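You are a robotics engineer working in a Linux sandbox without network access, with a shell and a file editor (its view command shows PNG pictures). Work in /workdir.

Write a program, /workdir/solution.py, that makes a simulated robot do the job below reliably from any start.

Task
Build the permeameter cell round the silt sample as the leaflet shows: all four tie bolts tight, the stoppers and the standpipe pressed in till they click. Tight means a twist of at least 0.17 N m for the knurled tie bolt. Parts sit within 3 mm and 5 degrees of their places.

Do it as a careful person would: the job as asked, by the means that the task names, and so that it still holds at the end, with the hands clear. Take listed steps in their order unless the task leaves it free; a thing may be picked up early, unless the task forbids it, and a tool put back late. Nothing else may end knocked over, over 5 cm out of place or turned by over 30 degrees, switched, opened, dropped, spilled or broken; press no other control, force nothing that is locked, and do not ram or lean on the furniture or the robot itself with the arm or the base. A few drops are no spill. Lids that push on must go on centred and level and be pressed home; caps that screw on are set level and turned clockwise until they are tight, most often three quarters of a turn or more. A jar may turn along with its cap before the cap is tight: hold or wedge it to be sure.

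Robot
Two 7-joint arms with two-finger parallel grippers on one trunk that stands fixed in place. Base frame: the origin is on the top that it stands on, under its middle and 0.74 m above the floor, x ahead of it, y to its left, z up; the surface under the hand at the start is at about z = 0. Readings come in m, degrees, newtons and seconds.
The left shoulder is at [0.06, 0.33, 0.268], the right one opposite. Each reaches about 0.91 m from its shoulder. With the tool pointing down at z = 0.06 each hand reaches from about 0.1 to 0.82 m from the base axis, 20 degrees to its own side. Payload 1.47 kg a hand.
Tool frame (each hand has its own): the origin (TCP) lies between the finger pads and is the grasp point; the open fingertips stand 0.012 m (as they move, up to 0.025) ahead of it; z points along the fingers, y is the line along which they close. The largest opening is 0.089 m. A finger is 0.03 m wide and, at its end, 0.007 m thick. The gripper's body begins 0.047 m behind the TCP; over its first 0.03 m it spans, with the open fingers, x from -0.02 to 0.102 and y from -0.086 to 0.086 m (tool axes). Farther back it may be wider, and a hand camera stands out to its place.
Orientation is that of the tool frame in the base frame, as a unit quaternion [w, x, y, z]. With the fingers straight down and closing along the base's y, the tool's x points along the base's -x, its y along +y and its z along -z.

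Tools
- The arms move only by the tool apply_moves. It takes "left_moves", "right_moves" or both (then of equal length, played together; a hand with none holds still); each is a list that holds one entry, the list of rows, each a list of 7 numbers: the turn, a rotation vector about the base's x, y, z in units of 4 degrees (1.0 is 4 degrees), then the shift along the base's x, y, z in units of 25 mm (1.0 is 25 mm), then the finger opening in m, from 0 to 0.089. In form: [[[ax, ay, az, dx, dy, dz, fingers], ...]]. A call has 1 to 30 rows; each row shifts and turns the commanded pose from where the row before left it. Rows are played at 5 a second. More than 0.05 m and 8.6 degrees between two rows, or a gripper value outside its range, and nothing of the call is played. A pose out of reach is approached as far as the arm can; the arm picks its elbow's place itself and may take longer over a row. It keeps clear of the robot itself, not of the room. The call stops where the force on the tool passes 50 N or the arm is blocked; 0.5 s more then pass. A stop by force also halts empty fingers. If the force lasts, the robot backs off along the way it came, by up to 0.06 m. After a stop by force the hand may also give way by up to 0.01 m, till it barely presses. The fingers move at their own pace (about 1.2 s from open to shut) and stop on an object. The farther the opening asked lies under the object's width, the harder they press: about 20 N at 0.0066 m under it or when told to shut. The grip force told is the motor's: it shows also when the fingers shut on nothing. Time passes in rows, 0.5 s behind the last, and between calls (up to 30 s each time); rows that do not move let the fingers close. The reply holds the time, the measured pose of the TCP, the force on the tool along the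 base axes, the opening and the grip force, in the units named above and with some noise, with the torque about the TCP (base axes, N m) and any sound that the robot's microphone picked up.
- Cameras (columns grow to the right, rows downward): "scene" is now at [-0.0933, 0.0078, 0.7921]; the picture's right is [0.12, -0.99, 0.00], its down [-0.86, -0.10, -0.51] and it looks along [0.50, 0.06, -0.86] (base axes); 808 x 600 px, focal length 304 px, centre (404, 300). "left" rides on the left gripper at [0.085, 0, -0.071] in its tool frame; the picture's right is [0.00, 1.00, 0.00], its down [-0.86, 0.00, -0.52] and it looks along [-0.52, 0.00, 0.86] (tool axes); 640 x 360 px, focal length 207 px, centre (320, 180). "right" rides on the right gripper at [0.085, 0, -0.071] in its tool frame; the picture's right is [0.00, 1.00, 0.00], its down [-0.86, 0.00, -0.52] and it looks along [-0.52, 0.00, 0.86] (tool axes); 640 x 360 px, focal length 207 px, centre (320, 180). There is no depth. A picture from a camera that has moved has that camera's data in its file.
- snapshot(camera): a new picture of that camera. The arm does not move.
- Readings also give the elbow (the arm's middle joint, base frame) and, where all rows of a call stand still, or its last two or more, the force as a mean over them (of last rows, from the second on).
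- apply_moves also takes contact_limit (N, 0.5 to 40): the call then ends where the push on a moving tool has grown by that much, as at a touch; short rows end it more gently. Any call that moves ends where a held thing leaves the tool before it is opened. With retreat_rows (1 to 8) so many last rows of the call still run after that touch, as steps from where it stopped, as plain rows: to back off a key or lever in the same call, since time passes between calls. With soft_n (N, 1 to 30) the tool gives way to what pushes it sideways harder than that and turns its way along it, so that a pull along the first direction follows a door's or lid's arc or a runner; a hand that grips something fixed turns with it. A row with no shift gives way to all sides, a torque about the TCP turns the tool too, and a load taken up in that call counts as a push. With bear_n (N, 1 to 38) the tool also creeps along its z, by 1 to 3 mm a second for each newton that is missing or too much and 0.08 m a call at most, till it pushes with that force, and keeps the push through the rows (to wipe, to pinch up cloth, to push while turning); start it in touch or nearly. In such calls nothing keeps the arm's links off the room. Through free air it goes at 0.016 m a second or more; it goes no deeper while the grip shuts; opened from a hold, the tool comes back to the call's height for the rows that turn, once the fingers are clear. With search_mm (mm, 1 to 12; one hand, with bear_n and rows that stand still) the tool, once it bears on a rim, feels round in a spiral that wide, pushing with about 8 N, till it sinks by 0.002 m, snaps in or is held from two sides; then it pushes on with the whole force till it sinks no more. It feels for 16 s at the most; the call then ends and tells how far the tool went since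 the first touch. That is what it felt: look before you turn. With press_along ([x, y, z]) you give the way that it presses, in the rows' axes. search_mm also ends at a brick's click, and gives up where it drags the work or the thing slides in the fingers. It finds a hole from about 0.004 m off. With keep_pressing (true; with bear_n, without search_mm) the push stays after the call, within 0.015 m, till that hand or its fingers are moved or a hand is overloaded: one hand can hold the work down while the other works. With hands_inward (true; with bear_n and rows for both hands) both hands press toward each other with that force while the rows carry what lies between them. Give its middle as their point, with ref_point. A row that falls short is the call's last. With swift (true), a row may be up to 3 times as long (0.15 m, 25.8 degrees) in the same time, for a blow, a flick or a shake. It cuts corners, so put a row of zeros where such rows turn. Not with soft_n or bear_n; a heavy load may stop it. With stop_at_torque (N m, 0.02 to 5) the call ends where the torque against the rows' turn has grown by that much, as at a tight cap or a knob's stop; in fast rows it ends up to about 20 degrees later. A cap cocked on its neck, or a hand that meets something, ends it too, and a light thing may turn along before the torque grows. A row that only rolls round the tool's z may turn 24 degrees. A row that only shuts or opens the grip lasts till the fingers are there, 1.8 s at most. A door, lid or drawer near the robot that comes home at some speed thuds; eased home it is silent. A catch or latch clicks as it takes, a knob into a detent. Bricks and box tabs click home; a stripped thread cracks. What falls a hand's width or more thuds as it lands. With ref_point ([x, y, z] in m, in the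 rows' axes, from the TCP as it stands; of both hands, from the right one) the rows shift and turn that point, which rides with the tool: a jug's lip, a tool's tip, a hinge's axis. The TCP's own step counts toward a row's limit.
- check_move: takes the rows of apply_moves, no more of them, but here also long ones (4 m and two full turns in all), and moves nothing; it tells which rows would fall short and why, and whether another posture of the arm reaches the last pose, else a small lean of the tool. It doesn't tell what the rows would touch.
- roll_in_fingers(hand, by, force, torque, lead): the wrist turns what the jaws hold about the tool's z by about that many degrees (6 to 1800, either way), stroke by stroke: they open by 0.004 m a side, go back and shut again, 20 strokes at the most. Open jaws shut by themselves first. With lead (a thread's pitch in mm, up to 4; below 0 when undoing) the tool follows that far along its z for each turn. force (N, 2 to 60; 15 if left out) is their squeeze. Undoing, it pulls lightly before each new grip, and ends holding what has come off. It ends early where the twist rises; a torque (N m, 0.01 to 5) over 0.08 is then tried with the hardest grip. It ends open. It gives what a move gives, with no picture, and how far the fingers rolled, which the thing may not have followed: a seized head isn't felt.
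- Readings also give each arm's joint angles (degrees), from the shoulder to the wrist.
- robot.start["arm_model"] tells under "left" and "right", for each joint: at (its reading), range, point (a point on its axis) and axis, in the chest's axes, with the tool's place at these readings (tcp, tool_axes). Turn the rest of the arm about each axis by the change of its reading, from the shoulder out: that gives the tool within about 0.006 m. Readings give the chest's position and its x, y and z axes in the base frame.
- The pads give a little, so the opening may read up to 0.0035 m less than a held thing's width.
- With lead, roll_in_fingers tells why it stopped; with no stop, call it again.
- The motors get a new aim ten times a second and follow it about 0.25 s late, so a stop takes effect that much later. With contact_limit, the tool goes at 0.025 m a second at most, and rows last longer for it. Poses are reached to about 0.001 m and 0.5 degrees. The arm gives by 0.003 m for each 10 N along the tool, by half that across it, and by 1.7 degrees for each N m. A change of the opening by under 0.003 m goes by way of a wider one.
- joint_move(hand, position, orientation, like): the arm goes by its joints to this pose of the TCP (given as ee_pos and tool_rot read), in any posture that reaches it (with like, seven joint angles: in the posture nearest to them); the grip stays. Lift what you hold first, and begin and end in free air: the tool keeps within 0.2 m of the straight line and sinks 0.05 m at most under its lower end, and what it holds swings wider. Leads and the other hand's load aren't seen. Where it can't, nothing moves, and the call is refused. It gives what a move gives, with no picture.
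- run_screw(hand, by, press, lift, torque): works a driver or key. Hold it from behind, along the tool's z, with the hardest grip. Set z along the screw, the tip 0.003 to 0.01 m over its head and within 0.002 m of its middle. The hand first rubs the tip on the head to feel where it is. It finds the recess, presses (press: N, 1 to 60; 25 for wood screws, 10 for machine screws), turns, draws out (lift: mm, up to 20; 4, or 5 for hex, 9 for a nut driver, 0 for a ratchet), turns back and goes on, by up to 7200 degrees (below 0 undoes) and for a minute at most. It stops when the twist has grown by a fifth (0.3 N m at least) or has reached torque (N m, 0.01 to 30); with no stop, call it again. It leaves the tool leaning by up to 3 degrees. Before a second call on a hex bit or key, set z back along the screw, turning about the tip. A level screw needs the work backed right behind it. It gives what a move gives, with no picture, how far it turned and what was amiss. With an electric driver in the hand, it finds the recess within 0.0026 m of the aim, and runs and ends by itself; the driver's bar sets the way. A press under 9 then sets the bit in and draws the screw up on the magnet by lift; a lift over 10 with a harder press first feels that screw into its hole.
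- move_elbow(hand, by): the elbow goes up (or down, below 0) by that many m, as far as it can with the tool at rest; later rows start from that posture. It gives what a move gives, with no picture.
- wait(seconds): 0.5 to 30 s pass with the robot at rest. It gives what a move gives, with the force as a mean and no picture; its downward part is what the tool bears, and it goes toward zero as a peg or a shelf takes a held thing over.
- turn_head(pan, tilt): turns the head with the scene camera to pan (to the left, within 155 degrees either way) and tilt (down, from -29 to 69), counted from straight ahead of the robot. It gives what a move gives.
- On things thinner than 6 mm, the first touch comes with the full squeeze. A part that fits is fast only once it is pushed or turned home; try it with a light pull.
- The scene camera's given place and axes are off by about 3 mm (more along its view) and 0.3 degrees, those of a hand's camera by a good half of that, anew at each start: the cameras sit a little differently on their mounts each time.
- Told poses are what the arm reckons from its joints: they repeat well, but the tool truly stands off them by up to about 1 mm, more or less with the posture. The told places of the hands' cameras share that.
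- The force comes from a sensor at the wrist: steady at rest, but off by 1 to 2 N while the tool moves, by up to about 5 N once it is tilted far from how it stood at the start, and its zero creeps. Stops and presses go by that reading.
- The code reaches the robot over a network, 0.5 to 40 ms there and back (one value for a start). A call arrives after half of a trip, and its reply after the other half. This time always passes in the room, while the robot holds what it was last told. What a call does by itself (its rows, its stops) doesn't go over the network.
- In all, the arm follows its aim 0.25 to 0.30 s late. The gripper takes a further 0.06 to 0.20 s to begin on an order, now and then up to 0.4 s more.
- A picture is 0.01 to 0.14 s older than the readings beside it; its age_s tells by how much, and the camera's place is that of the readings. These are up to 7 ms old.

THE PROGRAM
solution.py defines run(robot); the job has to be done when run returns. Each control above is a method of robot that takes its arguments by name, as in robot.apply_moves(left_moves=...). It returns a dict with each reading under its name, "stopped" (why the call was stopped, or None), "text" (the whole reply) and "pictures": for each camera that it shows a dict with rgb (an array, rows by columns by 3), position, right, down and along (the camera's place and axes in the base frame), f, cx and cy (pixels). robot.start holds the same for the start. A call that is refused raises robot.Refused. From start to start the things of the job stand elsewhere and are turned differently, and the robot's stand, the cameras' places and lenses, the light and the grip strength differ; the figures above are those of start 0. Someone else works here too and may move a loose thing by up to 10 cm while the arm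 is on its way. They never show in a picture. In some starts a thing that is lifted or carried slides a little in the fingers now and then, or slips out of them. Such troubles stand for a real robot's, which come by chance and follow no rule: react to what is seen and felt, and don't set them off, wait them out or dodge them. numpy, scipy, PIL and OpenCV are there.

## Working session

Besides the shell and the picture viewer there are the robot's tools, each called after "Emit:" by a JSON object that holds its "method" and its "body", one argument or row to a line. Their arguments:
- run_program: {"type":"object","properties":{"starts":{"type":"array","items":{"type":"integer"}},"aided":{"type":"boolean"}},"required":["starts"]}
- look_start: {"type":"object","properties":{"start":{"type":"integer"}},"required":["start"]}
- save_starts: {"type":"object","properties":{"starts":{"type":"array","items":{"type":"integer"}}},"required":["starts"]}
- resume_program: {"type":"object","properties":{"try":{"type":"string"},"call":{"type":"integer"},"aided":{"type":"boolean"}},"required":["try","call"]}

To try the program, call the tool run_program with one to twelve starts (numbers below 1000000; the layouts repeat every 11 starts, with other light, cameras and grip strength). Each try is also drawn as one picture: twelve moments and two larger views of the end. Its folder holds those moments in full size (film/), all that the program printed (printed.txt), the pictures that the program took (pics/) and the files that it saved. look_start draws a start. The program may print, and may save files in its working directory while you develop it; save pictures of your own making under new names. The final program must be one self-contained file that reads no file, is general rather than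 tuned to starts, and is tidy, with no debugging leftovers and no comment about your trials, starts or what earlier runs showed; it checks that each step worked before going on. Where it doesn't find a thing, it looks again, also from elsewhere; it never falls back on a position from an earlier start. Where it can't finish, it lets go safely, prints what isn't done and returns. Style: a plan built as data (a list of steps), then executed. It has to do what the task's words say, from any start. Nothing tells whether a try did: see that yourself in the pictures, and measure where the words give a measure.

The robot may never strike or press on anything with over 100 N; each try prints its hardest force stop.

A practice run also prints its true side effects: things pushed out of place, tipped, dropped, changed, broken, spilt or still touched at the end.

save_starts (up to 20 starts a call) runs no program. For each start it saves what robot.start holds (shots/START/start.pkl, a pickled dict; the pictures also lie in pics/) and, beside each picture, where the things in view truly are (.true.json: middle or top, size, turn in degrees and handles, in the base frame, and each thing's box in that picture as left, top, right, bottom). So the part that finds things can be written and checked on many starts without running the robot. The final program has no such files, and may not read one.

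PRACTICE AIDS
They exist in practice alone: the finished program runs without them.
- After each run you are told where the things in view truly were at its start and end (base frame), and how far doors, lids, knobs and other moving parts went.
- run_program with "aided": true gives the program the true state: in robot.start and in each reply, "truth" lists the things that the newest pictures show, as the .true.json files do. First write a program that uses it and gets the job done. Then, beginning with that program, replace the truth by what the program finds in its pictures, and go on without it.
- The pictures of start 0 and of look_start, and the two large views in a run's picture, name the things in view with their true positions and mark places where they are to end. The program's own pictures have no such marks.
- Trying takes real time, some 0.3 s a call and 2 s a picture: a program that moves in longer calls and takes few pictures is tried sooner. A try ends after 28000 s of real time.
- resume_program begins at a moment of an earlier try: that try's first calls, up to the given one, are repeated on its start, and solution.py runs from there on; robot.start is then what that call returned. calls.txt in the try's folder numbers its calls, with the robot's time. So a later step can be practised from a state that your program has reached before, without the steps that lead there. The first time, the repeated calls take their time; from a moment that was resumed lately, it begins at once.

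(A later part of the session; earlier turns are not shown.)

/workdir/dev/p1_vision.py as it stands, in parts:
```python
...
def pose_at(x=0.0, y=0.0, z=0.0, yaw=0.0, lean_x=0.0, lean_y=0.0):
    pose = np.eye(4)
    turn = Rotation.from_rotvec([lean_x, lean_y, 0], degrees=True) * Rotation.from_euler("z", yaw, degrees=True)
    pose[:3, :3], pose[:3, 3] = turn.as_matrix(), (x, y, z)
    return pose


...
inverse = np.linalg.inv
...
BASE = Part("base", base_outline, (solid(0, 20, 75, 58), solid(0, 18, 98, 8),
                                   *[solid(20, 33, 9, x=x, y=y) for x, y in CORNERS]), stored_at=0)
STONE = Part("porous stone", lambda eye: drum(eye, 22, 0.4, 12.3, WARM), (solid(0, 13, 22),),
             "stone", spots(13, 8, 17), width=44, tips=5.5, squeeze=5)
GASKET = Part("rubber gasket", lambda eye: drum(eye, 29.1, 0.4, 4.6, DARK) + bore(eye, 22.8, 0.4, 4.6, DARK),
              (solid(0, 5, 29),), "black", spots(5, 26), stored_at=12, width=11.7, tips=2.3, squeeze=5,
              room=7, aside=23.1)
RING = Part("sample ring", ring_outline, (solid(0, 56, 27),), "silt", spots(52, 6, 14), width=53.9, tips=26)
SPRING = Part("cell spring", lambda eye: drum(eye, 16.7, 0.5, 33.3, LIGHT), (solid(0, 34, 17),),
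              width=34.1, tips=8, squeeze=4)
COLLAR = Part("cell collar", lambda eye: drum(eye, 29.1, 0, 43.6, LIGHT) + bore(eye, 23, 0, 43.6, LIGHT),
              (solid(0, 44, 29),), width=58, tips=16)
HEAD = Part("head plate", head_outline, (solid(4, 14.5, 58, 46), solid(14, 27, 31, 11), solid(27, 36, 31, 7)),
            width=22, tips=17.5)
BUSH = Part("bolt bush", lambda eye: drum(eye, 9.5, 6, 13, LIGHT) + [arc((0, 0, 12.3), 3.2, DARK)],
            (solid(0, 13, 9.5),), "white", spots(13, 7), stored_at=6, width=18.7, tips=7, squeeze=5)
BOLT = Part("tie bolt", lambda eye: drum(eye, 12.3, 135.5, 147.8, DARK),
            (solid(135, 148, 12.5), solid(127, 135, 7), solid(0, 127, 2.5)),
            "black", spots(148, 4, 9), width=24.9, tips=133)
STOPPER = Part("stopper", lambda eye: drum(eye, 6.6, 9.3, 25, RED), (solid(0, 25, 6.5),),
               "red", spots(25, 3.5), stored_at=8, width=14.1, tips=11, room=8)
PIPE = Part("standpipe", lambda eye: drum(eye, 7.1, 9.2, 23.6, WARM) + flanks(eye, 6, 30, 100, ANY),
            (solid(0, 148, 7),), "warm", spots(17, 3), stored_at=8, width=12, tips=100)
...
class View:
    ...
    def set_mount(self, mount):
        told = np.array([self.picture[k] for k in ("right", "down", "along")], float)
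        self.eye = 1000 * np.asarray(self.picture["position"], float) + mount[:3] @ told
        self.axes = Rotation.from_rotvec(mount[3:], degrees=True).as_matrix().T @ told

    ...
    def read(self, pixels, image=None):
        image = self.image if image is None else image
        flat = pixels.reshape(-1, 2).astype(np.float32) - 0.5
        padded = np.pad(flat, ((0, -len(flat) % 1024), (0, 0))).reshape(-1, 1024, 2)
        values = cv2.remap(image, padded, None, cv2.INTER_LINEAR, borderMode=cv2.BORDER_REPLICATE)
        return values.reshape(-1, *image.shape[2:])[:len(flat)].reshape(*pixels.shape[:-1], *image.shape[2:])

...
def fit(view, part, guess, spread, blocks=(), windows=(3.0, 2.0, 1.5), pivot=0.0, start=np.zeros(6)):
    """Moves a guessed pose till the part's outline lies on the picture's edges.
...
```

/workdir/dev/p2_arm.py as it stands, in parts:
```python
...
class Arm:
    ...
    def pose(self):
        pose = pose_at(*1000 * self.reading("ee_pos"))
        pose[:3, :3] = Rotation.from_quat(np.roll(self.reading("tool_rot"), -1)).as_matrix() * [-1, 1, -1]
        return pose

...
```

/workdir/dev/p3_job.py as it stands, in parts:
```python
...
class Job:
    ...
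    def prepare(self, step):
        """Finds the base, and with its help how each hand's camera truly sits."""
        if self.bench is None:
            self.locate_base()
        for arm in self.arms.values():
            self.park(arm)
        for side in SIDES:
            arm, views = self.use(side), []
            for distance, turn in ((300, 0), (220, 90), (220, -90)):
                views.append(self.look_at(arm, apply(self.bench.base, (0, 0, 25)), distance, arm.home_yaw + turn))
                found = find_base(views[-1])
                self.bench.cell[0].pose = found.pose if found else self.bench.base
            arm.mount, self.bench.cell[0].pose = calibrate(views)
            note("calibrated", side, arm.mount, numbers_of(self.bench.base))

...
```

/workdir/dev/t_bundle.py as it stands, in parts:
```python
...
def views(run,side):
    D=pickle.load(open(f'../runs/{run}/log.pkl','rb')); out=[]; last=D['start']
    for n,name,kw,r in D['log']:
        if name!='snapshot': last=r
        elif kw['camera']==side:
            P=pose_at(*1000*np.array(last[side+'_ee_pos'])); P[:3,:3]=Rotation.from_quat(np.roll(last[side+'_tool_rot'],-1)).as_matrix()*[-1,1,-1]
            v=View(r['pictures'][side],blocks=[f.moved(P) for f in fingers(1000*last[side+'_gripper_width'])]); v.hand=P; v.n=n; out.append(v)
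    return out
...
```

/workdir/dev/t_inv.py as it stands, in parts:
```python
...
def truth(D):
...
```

View /workdir/runs/018_start27/film.png

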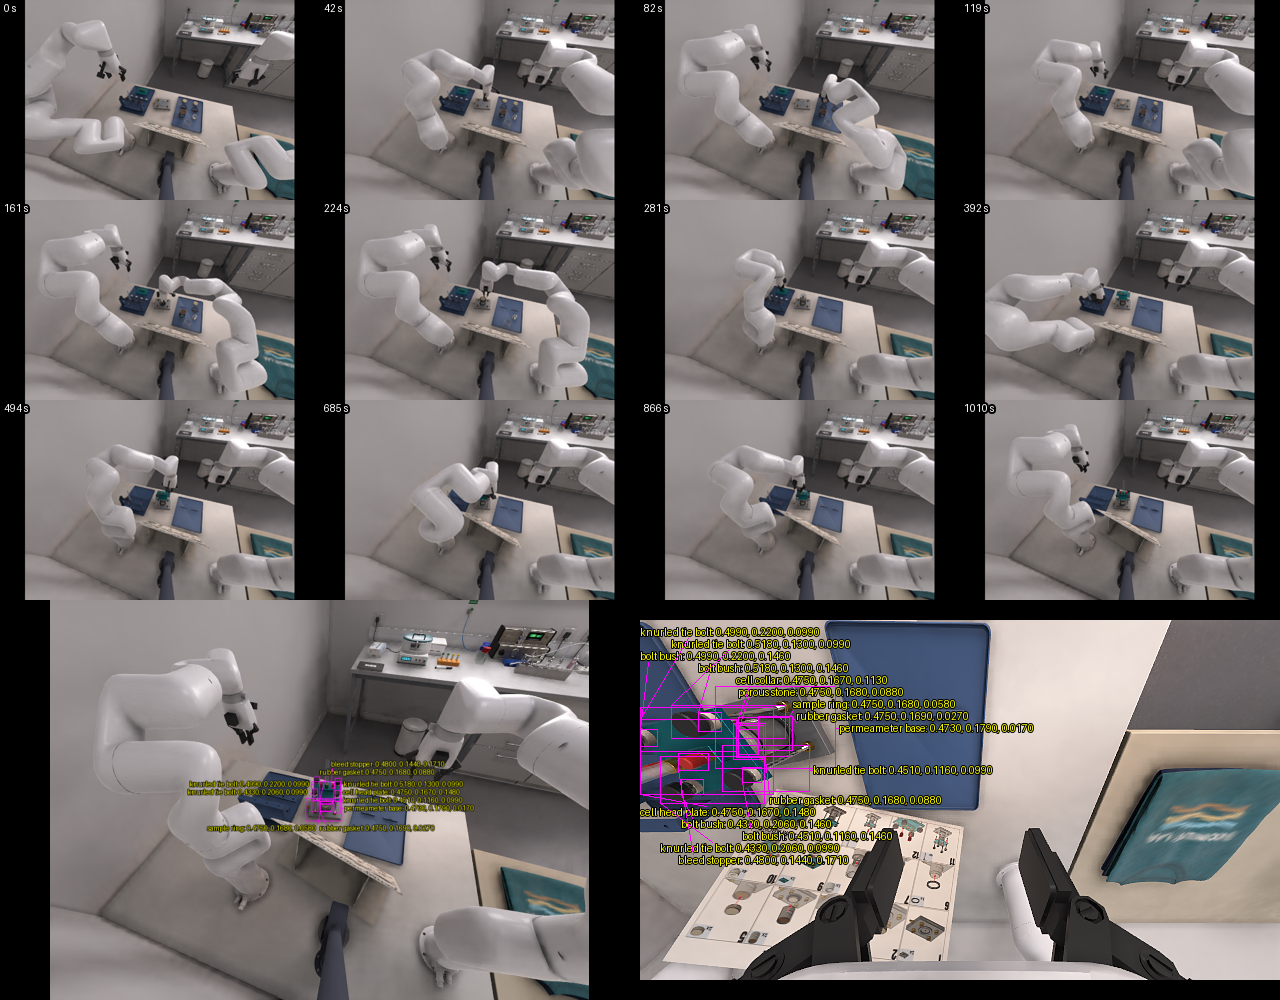

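```bash
cd /workdir/runs; sed -n 518,626p 018_start28/trace.txt | cut -c1-230
```

```text
   # STEP put in bolt 1
361 t592 l apply 12  [341.8, 302.5, 212.6, 180.1, 0.0, -0.0] F [-0.8, 0.0, 0.4] Tz 0.01 w 36.9 g 0.0 
362 snap left pic 107
   # close look tie bolt [(np.float64(0.57), array([344.74, 302.57,   0.  ,   0.  ]), 1.8)] (array([ 342.9 ,  302.65,  157.89, -180.  ,    0.  ,    0.  ]), np.float64(0.03578159345826245))
363 t593 l apply 1  [344.1, 302.9, 180.6, 180.1, -0.0, 0.2] F [-0.7, 0.3, 0.1] Tz 0.01 w 36.9 g 0.0 
364 t594 l apply 1  [345.5, 302.0, 180.9, 180.1, 0.0, -0.0] F [-0.8, 0.2, 0.3] Tz 0.01 w 36.9 g 0.0 
365 t595 l apply 1  [344.2, 303.1, 180.6, 180.1, 0.0, -0.0] F [-0.8, 0.1, 0.3] Tz 0.01 w 36.9 g 0.0 
366 t596 l apply 5 {'contact_limit': 4} [344.4, 303.2, 157.6, 180.1, -0.0, 0.1] F [-0.8, 0.2, 0.3] Tz 0.02 w 36.9 g 0.0 
367 t598 l apply 1  [344.3, 303.1, 157.6, 180.1, -0.0, 0.1] F [-0.8, 0.1, 0.5] Tz 0.01 w 24.8 g 19.9 
368 snap left pic 108
   # taken [  -0.75   -0.   -157.6    -0.02   -0.      0.11] 24.8 pictured [ 0.91 -0.22  1.16  0.   -0.   -0.19] 0.64 0.71
369 t600 l apply 3  [344.2, 302.6, 182.9, 180.1, -0.0, 0.1] F [-0.8, 0.2, -0.4] Tz 0.01 w 24.8 g 19.7 
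370 t604 l apply 19  [488.9, -9.1, 320.8, 142.4, 0.1, -0.0] F [-0.8, 0.1, -0.1] Tz 0.01 w 24.8 g 20.7 
371 snap left pic 109
   # load [-1.02  0.05  1.56  0.   -0.   -0.38] 1.0 0.71
   # cell head plate [ 485.78   47.66  129.73 -122.92] [ 0.19 -0.33 -1.17 -0.17] 0.9 0.68
372 t605 l apply 1  [488.9, -9.1, 321.0, 142.4, 0.1, -0.0] F [-0.6, 0.1, -0.2] Tz 0.01 w 24.8 g 20.4 
   # lined up [  0.27   0.17 132.6 ]
373 t611 l apply 28 {'contact_limit': 2.5} [489.1, -9.4, 186.6, 142.4, 0.1, -0.0] F [-0.8, -0.1, 0.1] Tz 0.01 w 24.8 g 20.0 
   # lowered False -1.8 [-0.8 -0.1  0.1]
374 t612 l apply 1  [489.1, -9.4, 186.6, 142.4, 0.1, -0.0] F [-0.7, 0.2, 0.5] Tz 0.01 w 37.6 g 0.0 
   # STEP start bolt 1
375 t618 l apply 23 {'stop_at_torque': 0.12} [488.8, -9.0, 188.6, 344.0, -0.3, 0.2] F [-0.7, 0.2, 0.3] Tz 0.01 w 31.6 g 0.1 
   # stroke None [-0.07  0.07  0.37 -0.08 -0.05  0.02] 30.0
376 t626 l apply 29 {'stop_at_torque': 0.12} [489.5, -9.4, 187.5, 328.9, -0.2, 0.1] F [-0.8, 0.1, 0.5] Tz 0.01 w 31.6 g 0.1 
   # stroke None [ 0.28 -0.13  0.24  0.   -0.03  0.01] 29.1
377 t634 l apply 29 {'stop_at_torque': 0.12} [489.3, -9.3, 186.1, 327.6, -0.1, 0.1] F [-0.6, 0.2, 0.3] Tz 0.01 w 31.6 g 0.0 
   # stroke None [ 0.18 -0.08 -0.05 -0.   -0.01  0.02] 28.3
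378 t641 l apply 29 {'stop_at_torque': 0.12} [488.6, -8.9, 184.9, 327.2, -0.2, -0.2] F [-0.7, 0.2, 0.4] Tz 0.01 w 31.6 g 0.0 
   # stroke None [-0.17  0.12 -0.23 -0.03 -0.03 -0.03] 27.5
379 t649 l apply 29 {'stop_at_torque': 0.12} [489.0, -9.2, 183.0, 327.8, -0.1, -0.1] F [-0.6, 0.1, 0.4] Tz 0.02 w 31.6 g 0.0 
   # stroke None [ 0.03 -0.03 -1.52  0.04 -0.02 -0.01] 26.6
   # STEP put in bolt 2
380 t656 l apply 30  [351.1, 357.3, 216.4, 172.2, 0.1, -0.0] F [-0.6, 0.6, 0.5] Tz 0.03 w 36.4 g 0.1 
381 t657 l apply 2  [351.4, 357.2, 216.7, 172.1, 0.1, -0.1] F [-0.6, 0.4, 0.2] Tz 0.02 w 36.4 g 0.0 
382 snap left pic 110
   # close look tie bolt [(np.float64(0.65), array([351.35, 356.07,   4.  ,   0.  ]), 0.5)] (array([ 351.75,  356.38,  161.89, -187.5 ,    0.  ,    0.  ]), np.float64(0.12052234580873154))
383 t658 l apply 1  [350.5, 356.6, 185.4, 172.1, 0.1, -0.0] F [-1.2, 0.6, 0.6] Tz 0.01 w 36.4 g 0.1 
384 t659 l apply 1  [351.7, 356.1, 185.2, 172.1, 0.1, -0.1] F [-0.7, 0.3, 0.1] Tz 0.01 w 36.4 g 0.2 
385 t660 l apply 5 {'contact_limit': 4} [352.1, 356.6, 161.7, 172.1, 0.1, -0.0] F [-0.7, 0.3, 0.4] Tz 0.02 w 36.4 g 0.0 
386 t662 l apply 1  [352.0, 356.6, 161.7, 172.4, 0.1, -0.1] F [-0.7, 0.4, 0.3] Tz 0.02 w 24.8 g 22.7 
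387 snap left pic 111
   # taken [   0.87   -0.   -157.7    -0.2    -0.     -0.11] 24.8 pictured [ 0.76  0.24 -0.32  0.    0.   -0.39] 0.75 0.69
388 t663 l apply 3  [351.5, 355.4, 187.2, 172.4, 0.1, -0.0] F [-0.7, 0.4, -0.4] Tz 0.01 w 24.8 g 22.4 
389 t667 l apply 18  [482.7, 105.2, 321.9, 149.9, -0.1, -0.1] F [-0.7, 0.3, -0.2] Tz 0.02 w 24.8 g 22.8 
390 snap left pic 112
   # load [ 1.44 -0.22 -0.98  0.   -0.   -0.09] 1.0 0.69
   # cell head plate [ 486.37   47.35  130.26 -122.69] [-0.05  0.66  0.53  0.23] 0.92 0.68
391 t668 l apply 1  [483.1, 104.2, 321.6, 149.9, -0.1, -0.1] F [-0.7, 0.4, -0.2] Tz 0.01 w 24.8 g 22.5 
   # lined up [ -0.02  -0.17 133.1 ]
392 t675 l apply 28 {'contact_limit': 2.5} [483.1, 103.2, 188.5, 149.8, -0.4, -0.1] F [0.6, -1.7, 0.0] Tz 0.02 w 24.8 g 21.9 stopped in row 28 (left hand): the force on the tool changed by as muc
   # lowered True 0.0 [ 0.6 -1.7  0. ]
393 t676 l apply 1  [483.0, 104.5, 188.3, 150.1, -0.1, -0.1] F [-0.7, 0.2, 0.2] Tz 0.01 w 36.9 g 0.1 
   # STEP start bolt 2
394 t677 l apply 23 {'stop_at_torque': 0.12} [482.9, 104.0, 189.5, 158.2, -0.2, -0.1] F [-0.9, 0.3, -0.2] Tz 0.01 w 36.9 g 0.1 stopped in row 3 (left hand): the torque grew by the amount asked; the
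   # stroke stopped in row 3 (left hand): the torque grew by the amount asked; the commanded pose is now the measured one [ -0.1    0.4    1.64 153.27  -0.04  -0.01] 30.4
395 t678 l apply 1  [483.1, 104.3, 189.4, 158.6, -0.2, -0.1] F [-0.8, 0.4, 0.1] Tz 0.01 w 31.6 g 0.0 
   # STEP put in bolt 3
396 t682 l apply 15  [356.0, 410.8, 216.3, 180.1, -0.1, -0.3] F [-0.6, 0.2, 0.2] Tz 0.02 w 36.9 g 0.0 
397 snap left pic 113
   # close look tie bolt [(np.float64(0.66), array([355.29, 410.18,   4.  ,   0.  ]), 0.7)] (array([ 355.84,  409.81,  161.89, -180.  ,    0.  ,    0.  ]), np.float64(0.04976300584744274))
398 t682 l apply 1  [355.5, 410.8, 185.4, 180.1, -0.1, -0.2] F [-0.4, 0.3, 0.4] Tz 0.02 w 36.9 g 0.1 
399 t683 l apply 1  [355.2, 410.6, 184.9, 180.1, -0.1, -0.3] F [-0.7, 0.4, 0.1] Tz 0.02 w 36.9 g 0.1 
400 t685 l apply 5 {'contact_limit': 4} [355.3, 410.1, 161.2, 180.1, -0.1, -0.2] F [-0.7, 0.3, 0.2] Tz 0.02 w 36.9 g 0.0 
401 t687 l apply 1  [355.3, 409.9, 162.2, 180.1, -0.1, -0.2] F [-0.6, 0.3, 0.4] Tz 0.01 w 24.8 g 20.1 
402 snap left pic 114
   # taken [   0.64   -0.   -158.2    -0.04   -0.     -0.23] 24.8 pictured [ 1.39 -0.1  -0.59  0.    0.   -0.43] 0.76 0.71
403 t688 l apply 3  [355.2, 410.3, 186.8, 180.1, -0.1, -0.3] F [-0.6, 0.4, -0.4] Tz 0.01 w 24.8 g 20.2 
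404 t692 l apply 20  [539.9, 68.2, 321.2, 187.8, 0.1, -0.2] F [-0.5, 0.3, -0.3] Tz 0.02 w 24.8 g 20.4 
405 snap left pic 115
   # load [ 1.    0.03 -0.73  0.    0.   -0.22] 1.0 0.71
   # cell head plate [ 485.1    47.39  129.05 -122.77] [ 0.65 -1.09 -1.21 -0.08] 0.9 0.52
406 t693 l apply 1  [539.3, 67.8, 322.5, 187.8, 0.1, -0.2] F [-0.4, 0.4, -0.5] Tz 0.02 w 24.8 g 20.4 
407 t694 l apply 1  [538.4, 66.8, 322.0, 187.8, 0.1, -0.2] F [-0.5, 0.4, -0.4] Tz 0.01 w 24.8 g 20.3 
408 t695 l apply 1  [539.3, 68.0, 322.0, 187.8, 0.1, -0.2] F [-0.4, 0.3, -0.5] Tz 0.01 w 24.8 g 20.6 
   # lined up [  0.68   0.61 133.  ]
409 t701 l apply 28 {'contact_limit': 2.5} [539.9, 66.8, 189.2, 187.8, -0.1, -0.5] F [3.8, -1.9, -2.6] Tz 0.0 w 24.8 g 20.3 stopped in row 28 (left hand): the force on the tool changed by as muc
   # lowered True 0.2 [ 3.8 -1.9 -2.6]
410 t702 l apply 1  [539.9, 66.8, 189.1, 187.8, -0.1, -0.5] F [-0.4, 0.4, 0.2] Tz 0.02 w 36.9 g 0.1 
   # STEP start bolt 3
411 t704 l apply 22 {'stop_at_torque': 0.12} [538.2, 68.0, 189.8, 274.9, -0.2, -0.1] F [-1.0, 1.0, -0.1] Tz 0.02 w 36.9 g 0.1 stopped in row 6 (left hand): the torque grew by the amount asked; the
   # stroke stopped in row 6 (left hand): the torque grew by the amount asked; the commanded pose is now the measured one [ -1.7    1.2    1.94 265.55  -0.04  -0.01] 30.7
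412 t706 l apply 1  [538.2, 67.9, 189.4, 274.9, -0.2, -0.1] F [-0.4, 0.4, 0.1] Tz 0.02 w 31.6 g 0.0 
   # STEP put in bolt 4
413 t710 l apply 17  [359.2, 464.2, 216.4, 187.5, -0.0, 0.3] F [-0.6, 0.4, 0.3] Tz 0.01 w 36.9 g 0.0 
414 snap left pic 116
   # close look tie bolt [(np.float64(0.6), array([359.16, 463.95,   4.  ,   0.  ]), 0.5)] (array([ 359.31,  463.48,  161.89, -172.5 ,    0.  ,    0.  ]), 0.0)
415 t710 l apply 1  [359.1, 464.5, 184.4, 187.5, -0.0, 0.6] F [-0.7, 0.4, 0.1] Tz 0.02 w 36.9 g 0.1 
416 t711 l apply 1  [359.0, 464.2, 184.7, 187.6, -0.0, 0.5] F [-0.5, 0.4, 0.1] Tz 0.01 w 36.9 g 0.0 
417 t713 l apply 5 {'contact_limit': 4} [359.5, 463.8, 162.4, 187.6, -0.0, 0.5] F [-0.5, 0.5, 0.3] Tz 0.02 w 36.9 g 0.0 
418 t715 l apply 1  [359.5, 463.8, 162.2, 187.5, -0.0, 0.5] F [-0.6, 0.4, 0.5] Tz 0.02 w 24.4 g 20.0 
419 snap left pic 117
   # taken [  -0.94   -0.   -158.2     0.06    0.      0.46] 24.400000000000002 pictured [ 1.27 -0.25 -0.61  0.    0.   -0.42] 0.74 0.69
420 t716 l apply 3  [359.2, 463.9, 186.4, 187.6, -0.0, 0.5] F [-0.6, 0.3, -0.4] Tz 0.01 w 24.4 g 20.7 
421 t721 l apply 22  [432.0, 26.8, 321.5, 187.6, -0.0, 0.5] F [-0.7, 0.3, -0.5] Tz 0.01 w 24.4 g 20.7 
422 snap left pic 118
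   # load [ 0.59  0.04 -0.41  0.    0.    0.12] 1.0 0.66
   # cell head plate [ 486.4    47.54  130.15 -122.51] [-0.83  1.01  1.1   0.27] 0.98 0.59
423 t722 l apply 1  [434.0, 27.4, 321.4, 187.6, -0.0, 0.5] F [-0.9, 0.2, -0.4] Tz 0.02 w 24.4 g 19.8 
424 t722 l apply 1  [432.8, 26.9, 322.3, 187.6, -0.0, 0.5] F [-0.7, 0.4, -0.5] Tz 0.02 w 24.4 g 20.1 
425 t723 l apply 1  [433.8, 27.1, 321.9, 187.6, -0.0, 0.5] F [-0.6, 0.2, -0.1] Tz 0.01 w 24.4 g 19.6 
   # lined up [  0.46   0.12 132.9 ]
426 t730 l apply 28 {'contact_limit': 2.5} [433.5, 26.8, 189.0, 187.5, -0.0, 0.5] F [-0.5, 0.4, 0.9] Tz 0.0 w 24.4 g 20.0 stopped in row 28 (left hand): the force on the tool changed by as muc
   # lowered True -0.0 [-0.5  0.4  0.9]
427 t731 l apply 1  [433.5, 26.8, 188.9, 187.5, -0.0, 0.5] F [-0.6, 0.2, 0.3] Tz 0.02 w 36.9 g 0.1 
   # STEP start bolt 4
428 t735 l apply 21 {'stop_at_torque': 0.12} [431.2, 26.3, 188.5, 195.2, -0.0, 0.3] F [-0.6, 0.0, 0.1] Tz 0.0 w 24.8 g 20.7 stopped in row 13 (left hand): the torque grew by the amount asked; th
   # stroke stopped in row 13 (left hand): the torque grew by the amount asked; the commanded pose is now the measured one [ -2.3   -0.25   0.32 201.02  -0.01   0.05] 30.5
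429 t736 l apply 1  [431.3, 26.3, 188.4, 195.2, -0.0, 0.3] F [-0.6, 0.3, 0.3] Tz 0.02 w 31.6 g 0.1 
```

```bash
cd /workdir/dev; cat t_bundle.py | head -30; python3 t_slip.py 018_start22 018_start23 018_start27 018_start28 2>&1 | cut -c1-260
```

```text
import pickle,sys
exec(open('p1_vision.py').read()+open('p2_arm.py').read())
np.set_printoptions(precision=2,suppress=True,linewidth=160)
def views(run,side):
    D=pickle.load(open(f'../runs/{run}/log.pkl','rb')); out=[]; last=D['start']
    for n,name,kw,r in D['log']:
        if name!='snapshot': last=r
        elif kw['camera']==side:
            P=pose_at(*1000*np.array(last[side+'_ee_pos'])); P[:3,:3]=Rotation.from_quat(np.roll(last[side+'_tool_rot'],-1)).as_matrix()*[-1,1,-1]
            v=View(r['pictures'][side],blocks=[f.moved(P) for f in fingers(1000*last[side+'_gripper_width'])]); v.hand=P; v.n=n; out.append(v)
    return out
if __name__=='__main__':
  base=pose_at(403.9,-74.8,0,85)
  for side,V,m0 in (('left',views('013_start4','left')[:3],[.13,-.75,-5.18,.31,0,0]),('right',views('013_start4','right')[:3],[.6,.7,.77,.14,0,0])):
    obs=[]
    for v in V: obs.append((v,BASE,base,[],'b'))
    if side=='left':
        W=views('014_start4','left'); head=pose_at(403.8,-75.7,130.5,85)
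        obs.append((W[0],HEAD,pose_at(584.7,193.3,4,90),[],'t'))
        for i in (1,2,7,8,13,14): obs.append((W[i],BASE,base,HEAD.body(head)+HEAD.body(head@pose_at(z=14))*(i==1),'b'))
        for i in (2,4,5,7,8,10,11,13,14,16,17): obs.append((W[i],HEAD,head,[],'h'))
    else:
        W=views('013_start4','right')
        for i in (4,5,7,8,10,11): obs.append((W[i],BASE,base,[solid(0,90,29).moved(base)],'b'))
    M=[]
    for v,part,p,bl,k in obs:
        v.set_mount(np.array(m0)); f=fit(v,part,p,(5,5,5,5,0,0),bl,windows=(4,3,2,1.5)); m=match_outline(v,part,f.pose,1.5,bl); M.append(m)
        f2=fit(v,part,p,(5,5,0,5,0,0),bl,windows=(4,3,2,1.5))
        print(side,k,v.n,numbers_of(v.hand)[2:4].round(),numbers_of(f.pose)[:4],round(f.match,2),'fixed z',numbers_of(f2.pose)[[0,1,3]],round(f2.match,2))
    f0=V[0].focal
== 018_start22
35 g13 porous stone 35:(0.5,0.6,-22.4)t0
53 g17 rubber gasket 53:(0.0,-23.8,-23.7)t3
== 018_start23
35 g14 porous stone 35:(0.7,0.6,-21.9)t0
51 g14 rubber gasket 51:(0.7,-23.6,-23.9)t1
68 g22 sample ring 68:(0.3,-0.1,-19.7)t0 71:(0.4,0.7,-22.6)t1
98 g14 porous stone 98:(0.7,0.1,-22.1)t0 101:(0.6,-0.1,-26.6)t0 149:(0.9,0.6,-25.1)t0
191 g14 rubber gasket 191:(0.8,-23.7,-24.2)t1
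238 g14 rubber gasket 238:(0.4,-23.6,-24.6)t2
258 g10 cell spring 258:(-0.0,-0.3,-16.3)t0
274 g18 cell collar 274:(0.9,0.2,-15.7)t0 277:(0.7,0.2,-22.8)t0 342:(0.8,0.1,-21.4)t0 363:(0.9,-0.5,-24.8)t0
== 018_start27
35 g13 porous stone 35:(-0.5,-0.9,-21.4)t0 38:(0.2,0.5,-22.0)t0
72 g16 rubber gasket 72:(-0.8,-23.9,-23.8)t2 75:(0.0,-22.8,-24.1)t0
91 g24 sample ring 91:(-0.4,-0.9,-20.2)t0
108 g13 porous stone 108:(0.3,-1.3,-22.3)t0
124 g14 rubber gasket 124:(-1.0,-23.5,-24.5)t0 127:(0.8,-23.5,-24.5)t1
143 g10 cell spring 143:(-0.4,-0.2,-15.0)t0
159 g21 cell collar 159:(-0.9,0.0,-14.8)t0
176 g28 cell head plate 176:(-1.9,0.7,-23.8)t0 179:(0.2,-1.0,-27.9)t0
193 g16 bolt bush 193:(0.3,-0.2,-25.2)t0
210 g16 bolt bush 210:(-0.1,-0.1,-24.4)t0
226 g16 bolt bush 226:(1.0,-1.3,-24.6)t0 231:(0.2,0.2,-24.9)t0
246 g16 bolt bush 246:(-0.1,-0.7,-25.4)t0 252:(-1.9,0.4,-25.8)t1
266 g22 knurled tie bolt 266:(0.2,-1.1,-83.8)t0
285 g22 knurled tie bolt 285:(0.6,-1.8,-83.8)t0 293:(-1.9,-1.3,-82.7)t2
304 g22 knurled tie bolt 304:(1.6,-1.0,-83.6)t0 310:(0.0,-0.7,-84.1)t0
== 018_start28
35 g12 porous stone 35:(-0.7,0.2,-21.7)t0 38:(-0.5,-0.8,-25.9)t0 41:(-0.5,0.7,-26.2)t0 49:(-0.4,-0.5,-24.6)t0 64:(-0.6,0.5,-24.0)t2
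74 g17 rubber gasket 74:(-0.0,-23.2,-23.7)t0
93 g26 sample ring 93:(-0.4,-0.2,-19.8)t0 101:(1.1,-0.5,-19.8)t0
110 g13 porous stone 110:(0.1,0.3,-21.9)t0
127 g16 rubber gasket 127:(-0.2,-23.3,-23.8)t0
147 g10 cell spring 147:(-0.5,0.1,-16.0)t0
164 g20 cell collar 164:(-1.2,-0.1,-15.5)t0
215 g26 cell head plate 215:(-0.4,0.7,-23.0)t0
268 g15 bolt bush 268:(-0.8,-0.1,-23.3)t0
321 g15 bolt bush 321:(-0.7,0.5,-24.3)t0
337 g15 bolt bush 337:(-0.5,-0.2,-23.3)t0
351 g15 bolt bush 351:(-0.4,0.2,-23.3)t0
367 g20 knurled tie bolt 367:(-2.9,0.1,-79.6)t0
386 g23 knurled tie bolt 386:(1.1,0.9,-83.7)t0
401 g20 knurled tie bolt 401:(0.6,-0.3,-84.2)t0
418 g20 knurled tie bolt 418:(0.8,-0.3,-84.2)t0
```

```bash
cd /workdir; ls pics; ls runs/018_start27/pics | head; cat runs/018_start22/printed.txt | head -20; cat runs/018_start23/printed.txt | head; cat runs/018_start28/printed.txt | head
```

```text
s1.png
000_left.json
000_left.png
000_right.json
000_right.png
000_scene.json
000_scene.png
006_right.json
006_right.png
009_right.json
009_right.png
put a gasket round the lower stone: the right hand did not arrive (stopped in row 8 (right hand): the held thing left the tool; the commanded pose is now the measured one)
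put a gasket round the lower stone: the fingers met something on their way round the rubber gasket
put a gasket round the lower stone: the rubber gasket is not where it was
put a gasket round the lower stone: the fingers met something on their way round the rubber gasket
Not done: put a gasket round the lower stone
Not done: stand the sample ring on it
Not done: lay the upper stone on the sample
Not done: put a gasket round the upper stone
Not done: stand the spring on the stone
Not done: lower the collar over the spring
Not done: put the head plate on
Not done: set in bush 1
Not done: set in bush 2
Not done: set in bush 3
Not done: set in bush 4
Not done: put in bolt 1
Not done: start bolt 1
Not done: put in bolt 2
Not done: start bolt 2
Not done: put in bolt 3
lay the upper stone on the sample: the porous stone does not go down to its seat
lay the upper stone on the sample: the porous stone does not go down to its seat
put a gasket round the upper stone: the fingers did not get the rubber gasket
put a gasket round the upper stone: the right hand did not arrive (stopped in row 3 (right hand): the held thing left the tool; the commanded pose is now the measured one)
put a gasket round the upper stone: the fingers did not get the rubber gasket
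lower the collar over the spring: the cell collar does not go down to its seat
lower the collar over the spring: the cell collar does not go down to its seat
lower the collar over the spring: the cell collar does not go down to its seat
lower the collar over the spring: the cell collar does not go down to its seat
Not done: lower the collar over the spring
lay the lower stone on the base: the porous stone does not go down to its seat
put the head plate on: the head plate is not where it was
set in bush 1: the fingers met something on their way round the bolt bush
set in bush 2: the fingers met something on their way round the bolt bush
tighten bolt 3: the bolt does not come tight
tighten bolt 4: the bolt does not come tight
go over bolt 2: the bolt does not come tight
press in the first stopper: the fingers met something on their way round the stopper
```

```bash
cd /workdir/dev; cat > t_tmp.py <<'E'
from t_bundle import *
import itertools
X=[];Y=[];S=[]
for run in ['018_start22','018_start23','018_start27','018_start28']:
    D=pickle.load(open(f'../runs/{run}/log.pkl','rb')); last=D['start']
    cmd={s:1000*np.array(last[s+'_ee_pos']) for s in ('left','right')}
    for n,name,kw,r in D['log']:
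        if name=='snapshot': continue
        for s in cmd:
            if name=='apply_moves' and s+'_moves' in kw:
                rows=np.array(kw[s+'_moves'][0]); sh=25*rows[:,3:6].sum(0); p0=1000*np.array(last[s+'_ee_pos']); p1=1000*np.array(r[s+'_ee_pos'])
                e0=p0-cmd[s]; cmd[s]=cmd[s]+sh; e1=p1-cmd[s]
                if r['stopped'] or 'bear_n' in kw: cmd[s]=p1
                else: S.append((run,n,s,len(rows),sh,e0,e1,p1-p0,'contact_limit' in kw))
            elif name=='roll_in_fingers' and kw['hand']==s: cmd[s]=1000*np.array(r[s+'_ee_pos'])
        last=r
for x in S:
    if x[0]=='018_start27' and 28<x[1]<100: print(x[1],x[2][0],x[3],'sh',x[4],'err',x[6],'F' if x[8] else '')
sm=[x for x in S if x[3]==1 and 0.1<np.linalg.norm(x[4])<2 and abs(x[4][2])<1e-6]
A=np.array([[x[4][k],x[5][k]] for x in sm for k in (0,1)]); b=np.array([x[7][k] for x in sm for k in (0,1)])
c=np.linalg.lstsq(A,b,rcond=None)[0]; print(len(sm),c,np.std(b-A@c),np.std(b)); c=np.linalg.lstsq(A[:,:1],b,rcond=None)[0]; print(c,np.std(b-A[:,:1]@c))
z=[x for x in S if np.linalg.norm(x[4])<1e-9]; print('zero moves',len(z),np.std([x[7] for x in z],0))
E
python3 t_tmp.py; cd ../runs; for r in 018_start2[378]; do echo == $r; grep "STEP\|lowered\|probed" $r/trace.txt | sed 's/   # //; s/\[.*//' | tr '\n' ' ' | sed 's/STEP/\n/g; s/lowered//g; s/True/T/g' | grep -v "bolt [1-4] *$" | cut -c1-200; done
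```

```text
29 r 13 sh [ 193.29   88.38 -132.26] err [ 1.14 -1.13 -2.33] 
31 r 1 sh [ -0.76   0.37 -39.4 ] err [ 1.61 -1.2  -1.73] 
32 r 1 sh [-0.46  0.31  0.  ] err [ 1.36 -0.32 -2.33] 
33 r 1 sh [ 0.24 -0.89  0.  ] err [ 0.62 -0.73 -2.43] 
34 r 4 sh [  0.     0.   -15.44] err [ 0.42 -1.03 -2.79] F
35 r 1 sh [0. 0. 0.] err [ 0.32 -1.03 -2.79] 
37 r 3 sh [ 0.  0. 25.] err [ 0.72 -0.93 -2.39] 
38 r 17 sh [-103.45  198.09    5.51] err [ 0.67 -1.22 -2.71] 
40 r 1 sh [ 1.56 -0.15  0.16] err [ 1.11 -0.88 -2.57] 
42 r 1 sh [0. 0. 0.] err [ 0.  -0.1 -0.1] 
43 r 5 sh [ 0.  0. 45.] err [-0.1 -0.4 -0.6] 
45 r 25 sh [  48.05 -198.16   -0.15] err [-0.85  0.06 -0.05] 
47 r 2 sh [ -0.78   0.15 -44.38] err [-0.87 -0.49  0.03] 
48 r 1 sh [0.51 0.42 0.  ] err [-0.98  0.49 -0.47] 
49 r 1 sh [ 0.11 -0.98  0.  ] err [-0.89  0.18 -0.57] 
50 r 3 sh [  0.     0.   -10.49] err [-0.59 -0.02 -0.18] F
51 r 1 sh [0. 0. 0.] err [-0.59  0.28 -0.38] 
52 r 1 sh [0. 0. 0.] err [-0.59  0.28 -0.38] 
53 r 2 sh [ 0.  0. 20.] err [-0.69 -0.22 -0.18] 
54 r 19 sh [ 37.24 -42.98 160.72] err [-1.33  0.05 -0.5 ] 
56 r 8 sh [ -59.72 -104.99    0.08] err [-0.71 -0.16 -0.48] 
58 r 8 sh [-115.08   60.09    0.04] err [-0.83  0.15 -1.02] 
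60 r 7 sh [ 95.   -45.07 110.24] err [-0.03  0.32 -0.36] 
61 l 9 sh [  79.72  -90.22 -110.16] err [ 1.79 -2.77 -2.05] 
63 l 8 sh [-60.12 104.93  -0.08] err [ 1.91 -3.4  -1.57] 
65 l 8 sh [-115.12  -59.79   -0.24] err [ 1.13 -2.71 -2.13] 
67 l 7 sh [ 95.24  44.85 110.08] err [ 1.99 -3.06 -1.61] 
68 r 18 sh [  42.97  132.76 -235.91] err [-0.6   0.56 -0.35] 
70 r 2 sh [ -1.01   0.02 -44.38] err [-0.59  0.64 -0.58] 
71 r 3 sh [  0.     0.   -10.66] err [-0.79  0.74 -0.72] F
72 r 1 sh [0. 0. 0.] err [-0.79  0.54 -1.02] 
74 r 3 sh [ 0.  0. 25.] err [-0.49  1.14 -0.52] 
75 r 27 sh [-67.74 187.5    5.56] err [-0.95  0.74 -1.08] 
77 r 1 sh [0.19 0.61 0.23] err [-0.64  0.73 -1.11] 
79 r 1 sh [0. 0. 0.] err [ 0.5 -0.8  0.2] 
80 r 5 sh [ 0.  0. 45.] err [ 0.3 -0.5  0. ] 
82 r 7 sh [ 21.28   8.54 -39.43] err [-0.08 -0.24  0.13] 
84 r 1 sh [-0.6  -0.06 14.87] err [-1.   -0.04 -0.27] 
85 r 14 sh [ -57.05 -198.43   39.33] err [-0.85 -0.01  0.2 ] 
87 r 1 sh [ -1.07   1.18 -17.12] err [-1.08  0.51  0.73] 
88 r 1 sh [ 0.5  -0.53  0.  ] err [-0.29 -0.26  0.63] 
89 r 1 sh [-0.8   0.77  0.  ] err [-0.69  0.06  0.63] 
90 r 8 sh [  0.     0.   -38.49] err [-0.59  0.46  0.82] F
91 r 1 sh [0. 0. 0.] err [-0.59  0.36  0.72] 
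93 r 3 sh [ 0.  0. 25.] err [-0.89  0.16  0.72] 
94 r 12 sh [ 58.93 196.84  15.13] err [-1.22 -0.48 -0.41] 
96 r 1 sh [-0.09 -0.02  0.4 ] err [-1.33  0.54 -0.01] 
97 r 1 sh [ 0.1  -0.65  0.  ] err [-1.03  0.29  0.29] 
99 r 1 sh [0. 0. 0.] err [ 0.1 -0.5  0.4] 
116 [ 1.42 -0.06] 0.4488623992675613 0.928521112629802
[1.46] 0.45139404620058254
zero moves 107 [0.27 0.38 0.25]
== 018_start23

 find the base 
 lay the lower stone on the base  T 0.0  
 put a gasket round the lower stone  T 7.2  probed 0.5 
 stand the sample ring on it  T 3.0   T 2.9   T 2.9   T 2.8   T 4.0   T 4.0   T 2.4  
 lay the upper stone on the sample  T 3.2   T 3.4   T 3.1   T 3.2   T 3.1   T 3.3   T 3.0   T 3.0   T 2.9  
 lay the upper stone on the sample  T 3.1   T 3.2   T 3.2   T 2.8   T 2.8   T 3.1   T 2.8   T 2.7   T 2.7  
 lay the upper stone on the sample  T 2.8   T 2.8   T 5.0   T 2.7   T 4.7   T 6.1   T 2.3  
 put a gasket round the upper stone 
 put a gasket round the upper stone 
 put a gasket round the upper stone 
 put a gasket round the upper stone  T 6.2  probed 0.3 
 stand the spring on the stone  T -0.5  
 lower the collar over the spring  T 6.9   T 7.0   T 6.8   T 6.8   T 6.9   T 6.7   T 8.6   T 8.0   T 6.7  
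 lower the collar over the spring  T 6.6   T 6.6   T 6.6   T 6.5   T 6.6   T 6.8   T 8.3   T 6.4   T 6.4  
 lower the collar over the spring  T 6.4   T 6.5   T 6.6   T 6.4   T 6.3   T 6.5   T 6.2   T 6.2   T 8.1  
 lower the collar over the spring  T 6.2   T 6.4   T 6.2   T 6.1   T 6.2   T 6.1   T 6.1   T 6.0   T 6.1  
== 018_start27

 find the base 
 lay the lower stone on the base  T 0.2  
 put a gasket round the lower stone 
 put a gasket round the lower stone  T 7.4  probed 0.1 
 stand the sample ring on it  T 0.0  
 lay the upper stone on the sample  T -0.1  
 put a gasket round the upper stone  T 6.3  probed 0.3 
 stand the spring on the stone  T -0.4  
 lower the collar over the spring  T 0.2  
 put the head plate on  T 2.3  
 set in bush 1  False 0.0  
 set in bush 2  False 0.4  
 set in bush 3  T 3.6   False 0.8  
 set in bush 4  T 3.3   False 0.5  
 put in bolt 1  T -0.3  
 put in bolt 2  T -0.9  
 put in bolt 3  T 0.1  
 put in bolt 4  T -0.2  
 press in the first stopper  T 7.5  
 press in the second stopper  T 8.5   T 8.9   T 7.7  
 press in the standpipe  T 0.7  
== 018_start28

 find the base 
 lay the lower stone on the base  T 3.9   T 3.5   T 3.2   T 2.9   T 6.2   T 4.5   T 2.5   T 3.8   T 6.0  
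 lay the lower stone on the base  T 4.3   T 2.4  
 put a gasket round the lower stone  T 7.7  probed 0.3 
 stand the sample ring on it  T -0.0  
 lay the upper stone on the sample  T -0.4  
 put a gasket round the upper stone  T 7.1  probed 0.6 
 stand the spring on the stone  T -0.5  
 lower the collar over the spring  T 0.1  
 put the head plate on 
 put the head plate on  T -1.1  
 set in bush 1 
 set in bush 1  T 2.2  
 set in bush 2 
 set in bush 2  False -0.3  
 set in bush 3  False 0.6  
 set in bush 4  T 2.4  
 put in bolt 1  False -1.8  
 put in bolt 2  T 0.0  
 put in bolt 3  T 0.2  
 put in bolt 4  T -0.0  
 press in the first stopper 
 press in the first stopper  T 4.2  
 press in the second stopper  T 2.6  
 press in the standpipe  T 2.1  
```

```bash
cd /workdir/dev; cat > t_load.py <<'E'
from t_bundle import *
import re
PARTS={p.name:p for p in (STONE,GASKET,RING,SPRING,COLLAR,HEAD,BUSH,BOLT,STOPPER,PIPE,BASE)}
def nums(s): return np.array([float(x) for x in re.findall(r'-?\d+\.?\d*(?:e-?\d+)?',s.replace('float64',''))])
def load(run):
    """trace lines with the latest view"""
    T=open(f'../runs/{run}/trace.txt').read().split('\n'); V={}
    D=pickle.load(open(f'../runs/{run}/log.pkl','rb')); truth={n:r.get('truth') for n,_,_,r in D['log']}
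    for side in ('left','right'):
        m=[l for l in T if 'calibrated '+side in l]
        for v in views(run,side):
            if m: v.set_mount(nums(m[-1])[:6])
            v.truth=truth[v.n]; v.side=side; V[v.n]=v
    v=None
    for l in T:
        if ' snap ' in l: v=V.get(int(l.split()[0]))
        if l.strip().startswith('#'): yield l.strip()[2:],v
E
cat > t_tmp.py <<'E'
from t_load import *
def slide(view,part,pose,pivot):
    fits=[fit(view,part,pose@pose_at(z=-d),(0.25,0.25,1.5,0,0,0),windows=(2.0,1.5)) for d in (0,3,6,9)]
    return [(round((inverse(pose)@f.pose)[2,3],1),round(f.match,2)) for f in fits]
for run in sys.argv[1:]:
    print('==',run)
    for l,v in load(run):
        if l.startswith('close look'): part=[p for n,p in PARTS.items() if l.startswith('close look '+n)][0]
        if l.startswith('taken'):
            a=nums(l); taken=pose_at(*a[:6]); v0=v
        if l.startswith('load'):
            a=slide(v0,part,v0.hand@taken,0); b=slide(v,part,v.hand@taken,0)
            print(v.n,part.name,' '.join('%.1f/%.2f'%x for x in a),' | ',' '.join('%.1f/%.2f'%x for x in b))
E
python3 t_tmp.py 018_start23 018_start27 018_start28 | awk '!(($2 $3)==last && $1-ln<30) {print} {last=$2 $3; ln=$1}'
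```

```text
== 018_start23
39 porous stone 0.3/0.97 -0.4/0.94 -2.2/0.58 -9.1/0.07  |  -0.0/0.92 -0.3/0.85 -5.1/0.04 -9.0/0.08
55 rubber gasket -0.2/0.87 -0.3/0.87 -6.4/0.20 -10.0/0.30  |  -0.0/0.87 -0.1/0.91 -6.4/0.25 -8.9/0.27
72 sample ring 0.3/0.55 -3.4/0.31 -5.4/0.31 -7.3/0.29  |  -0.5/0.34 -2.8/0.54 -6.6/0.28 -9.2/0.16
102 porous stone 0.4/0.97 -0.3/0.95 -2.7/0.32 -8.9/0.06  |  -1.3/0.20 -3.7/0.67 -3.8/0.71 -8.4/0.04
242 rubber gasket -0.2/0.81 -0.3/0.84 -6.7/0.29 -9.4/0.34  |  0.3/0.84 0.2/0.90 -5.7/0.19 -11.0/0.39
262 cell spring -0.3/0.88 -1.4/0.61 -6.8/0.44 -7.5/0.36  |  0.3/0.67 -3.1/0.55 -3.7/0.68 -9.9/0.52
278 cell collar -0.2/0.74 -3.3/0.41 -6.1/0.30 -9.8/0.25  |  -1.0/0.31 -2.5/0.29 -6.2/0.46 -10.1/0.39
== 018_start27
39 porous stone 0.5/0.93 -0.2/0.91 -4.9/0.12 -9.3/0.14  |  -0.4/0.85 -0.7/0.81 -5.3/0.13 -9.6/0.17
76 rubber gasket 1.0/0.79 0.6/0.83 -5.9/0.23 -9.6/0.25  |  -0.4/1.00 -0.5/1.00 -6.6/0.23 -8.4/0.31
95 sample ring 0.4/0.65 -3.4/0.32 -5.8/0.22 -8.9/0.14  |  0.5/0.64 -3.3/0.28 -6.4/0.22 -9.4/0.21
112 porous stone 0.5/0.93 -0.4/0.90 -3.4/0.33 -9.5/0.15  |  -0.3/0.57 -0.8/0.47 -5.3/0.13 -9.8/0.15
128 rubber gasket 0.6/0.82 0.5/0.81 -6.1/0.23 -9.1/0.29  |  0.2/1.00 0.1/1.00 -6.1/0.21 -10.4/0.34
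147 cell spring 0.9/0.57 -2.9/0.24 -5.8/0.16 -9.1/0.12  |  -0.1/0.46 -2.0/0.46 -7.4/0.44 -8.8/0.35
163 cell collar 0.7/0.82 -2.3/0.41 -5.0/0.37 -8.9/0.32  |  0.2/0.55 -3.1/0.52 -6.0/0.37 -9.4/0.34
181 head plate 0.4/0.65 0.3/0.70 -6.0/0.15 -9.3/0.19  |  -3.0/0.86 -3.6/0.75 -3.7/0.71 -4.7/0.74
197 bolt bush -0.8/0.90 -1.1/0.88 -6.0/0.31 -7.8/0.34  |  -0.7/0.67 -1.0/0.67 -5.9/0.32 -10.5/0.34
270 tie bolt -0.5/0.72 -0.7/0.73 -6.6/0.27 -9.4/0.20  |  -0.1/1.00 -0.3/0.96 -5.9/0.31 -7.8/0.28
386 stopper -0.4/0.96 -0.7/0.96 -6.0/0.14 -10.0/0.30  |  -0.0/0.89 -0.8/0.77 -4.5/0.08 -9.1/0.16
402 stopper -0.2/0.98 -0.6/0.99 -6.4/0.08 -9.7/0.22  |  -0.1/0.82 -0.7/0.68 -3.5/0.25 -10.8/0.38
424 standpipe -0.4/0.78 -1.2/0.76 -2.4/0.71 -5.2/0.53  |  0.0/0.70 -1.3/0.69 -3.8/0.60 -8.3/0.58
== 018_start28
39 porous stone 0.1/0.90 -0.5/0.91 -2.5/0.48 -9.1/0.05  |  -2.3/0.33 -4.2/0.76 -4.4/0.74 -5.9/0.41
78 rubber gasket -0.0/0.81 -0.2/0.84 -6.0/0.22 -9.2/0.28  |  -0.1/0.97 -0.2/0.98 -6.1/0.25 -9.1/0.36
97 sample ring 0.2/0.64 -3.5/0.28 -5.4/0.24 -8.5/0.12  |  0.9/0.56 -2.9/0.25 -6.0/0.17 -7.9/0.14
114 porous stone 0.5/0.88 -0.4/0.91 -2.7/0.32 -8.6/0.07  |  -0.1/0.68 -0.3/0.66 -6.0/0.08 -11.3/0.26
131 rubber gasket -0.6/0.80 -0.7/0.80 -6.7/0.26 -9.9/0.28  |  0.1/0.90 -0.2/0.94 -5.7/0.18 -10.0/0.26
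151 cell spring 0.1/0.84 -2.5/0.38 -6.6/0.34 -7.4/0.33  |  -0.2/0.58 -2.9/0.44 -4.5/0.49 -9.0/0.37
168 cell collar -0.2/0.74 -3.5/0.42 -6.3/0.33 -8.1/0.31  |  -0.2/0.58 -3.5/0.36 -6.3/0.34 -8.8/0.34
219 head plate 1.0/0.74 0.5/0.75 -6.3/0.14 -8.9/0.18  |  0.9/0.78 0.4/0.87 -4.2/0.36 -8.6/0.20
272 bolt bush 0.6/0.83 -3.2/0.28 -5.0/0.26 -10.2/0.28  |  0.3/0.46 -2.2/0.11 -5.7/0.13 -8.9/0.16
325 bolt bush 0.8/0.88 -2.7/0.25 -5.8/0.26 -9.4/0.26  |  0.2/0.71 -2.7/0.37 -5.0/0.21 -11.1/0.44
371 tie bolt 1.5/0.67 -2.8/0.19 -6.7/0.28 -10.4/0.27  |  1.5/0.92 -2.4/0.16 -6.3/0.23 -10.0/0.15
510 stopper -0.1/0.97 -0.5/0.95 -5.6/0.03 -9.6/0.11  |  -2.3/0.92 -2.7/0.83 -3.6/0.76 -9.8/0.26
524 stopper -0.0/1.00 -0.5/0.99 -5.3/0.10 -8.5/0.14  |  0.1/0.77 -0.9/0.47 -3.7/0.23 -10.7/0.38
539 standpipe -0.6/0.72 -1.7/0.65 -3.0/0.70 -5.5/0.48  |  -0.3/0.77 -1.8/0.77 -4.2/0.67 -7.4/0.63
```

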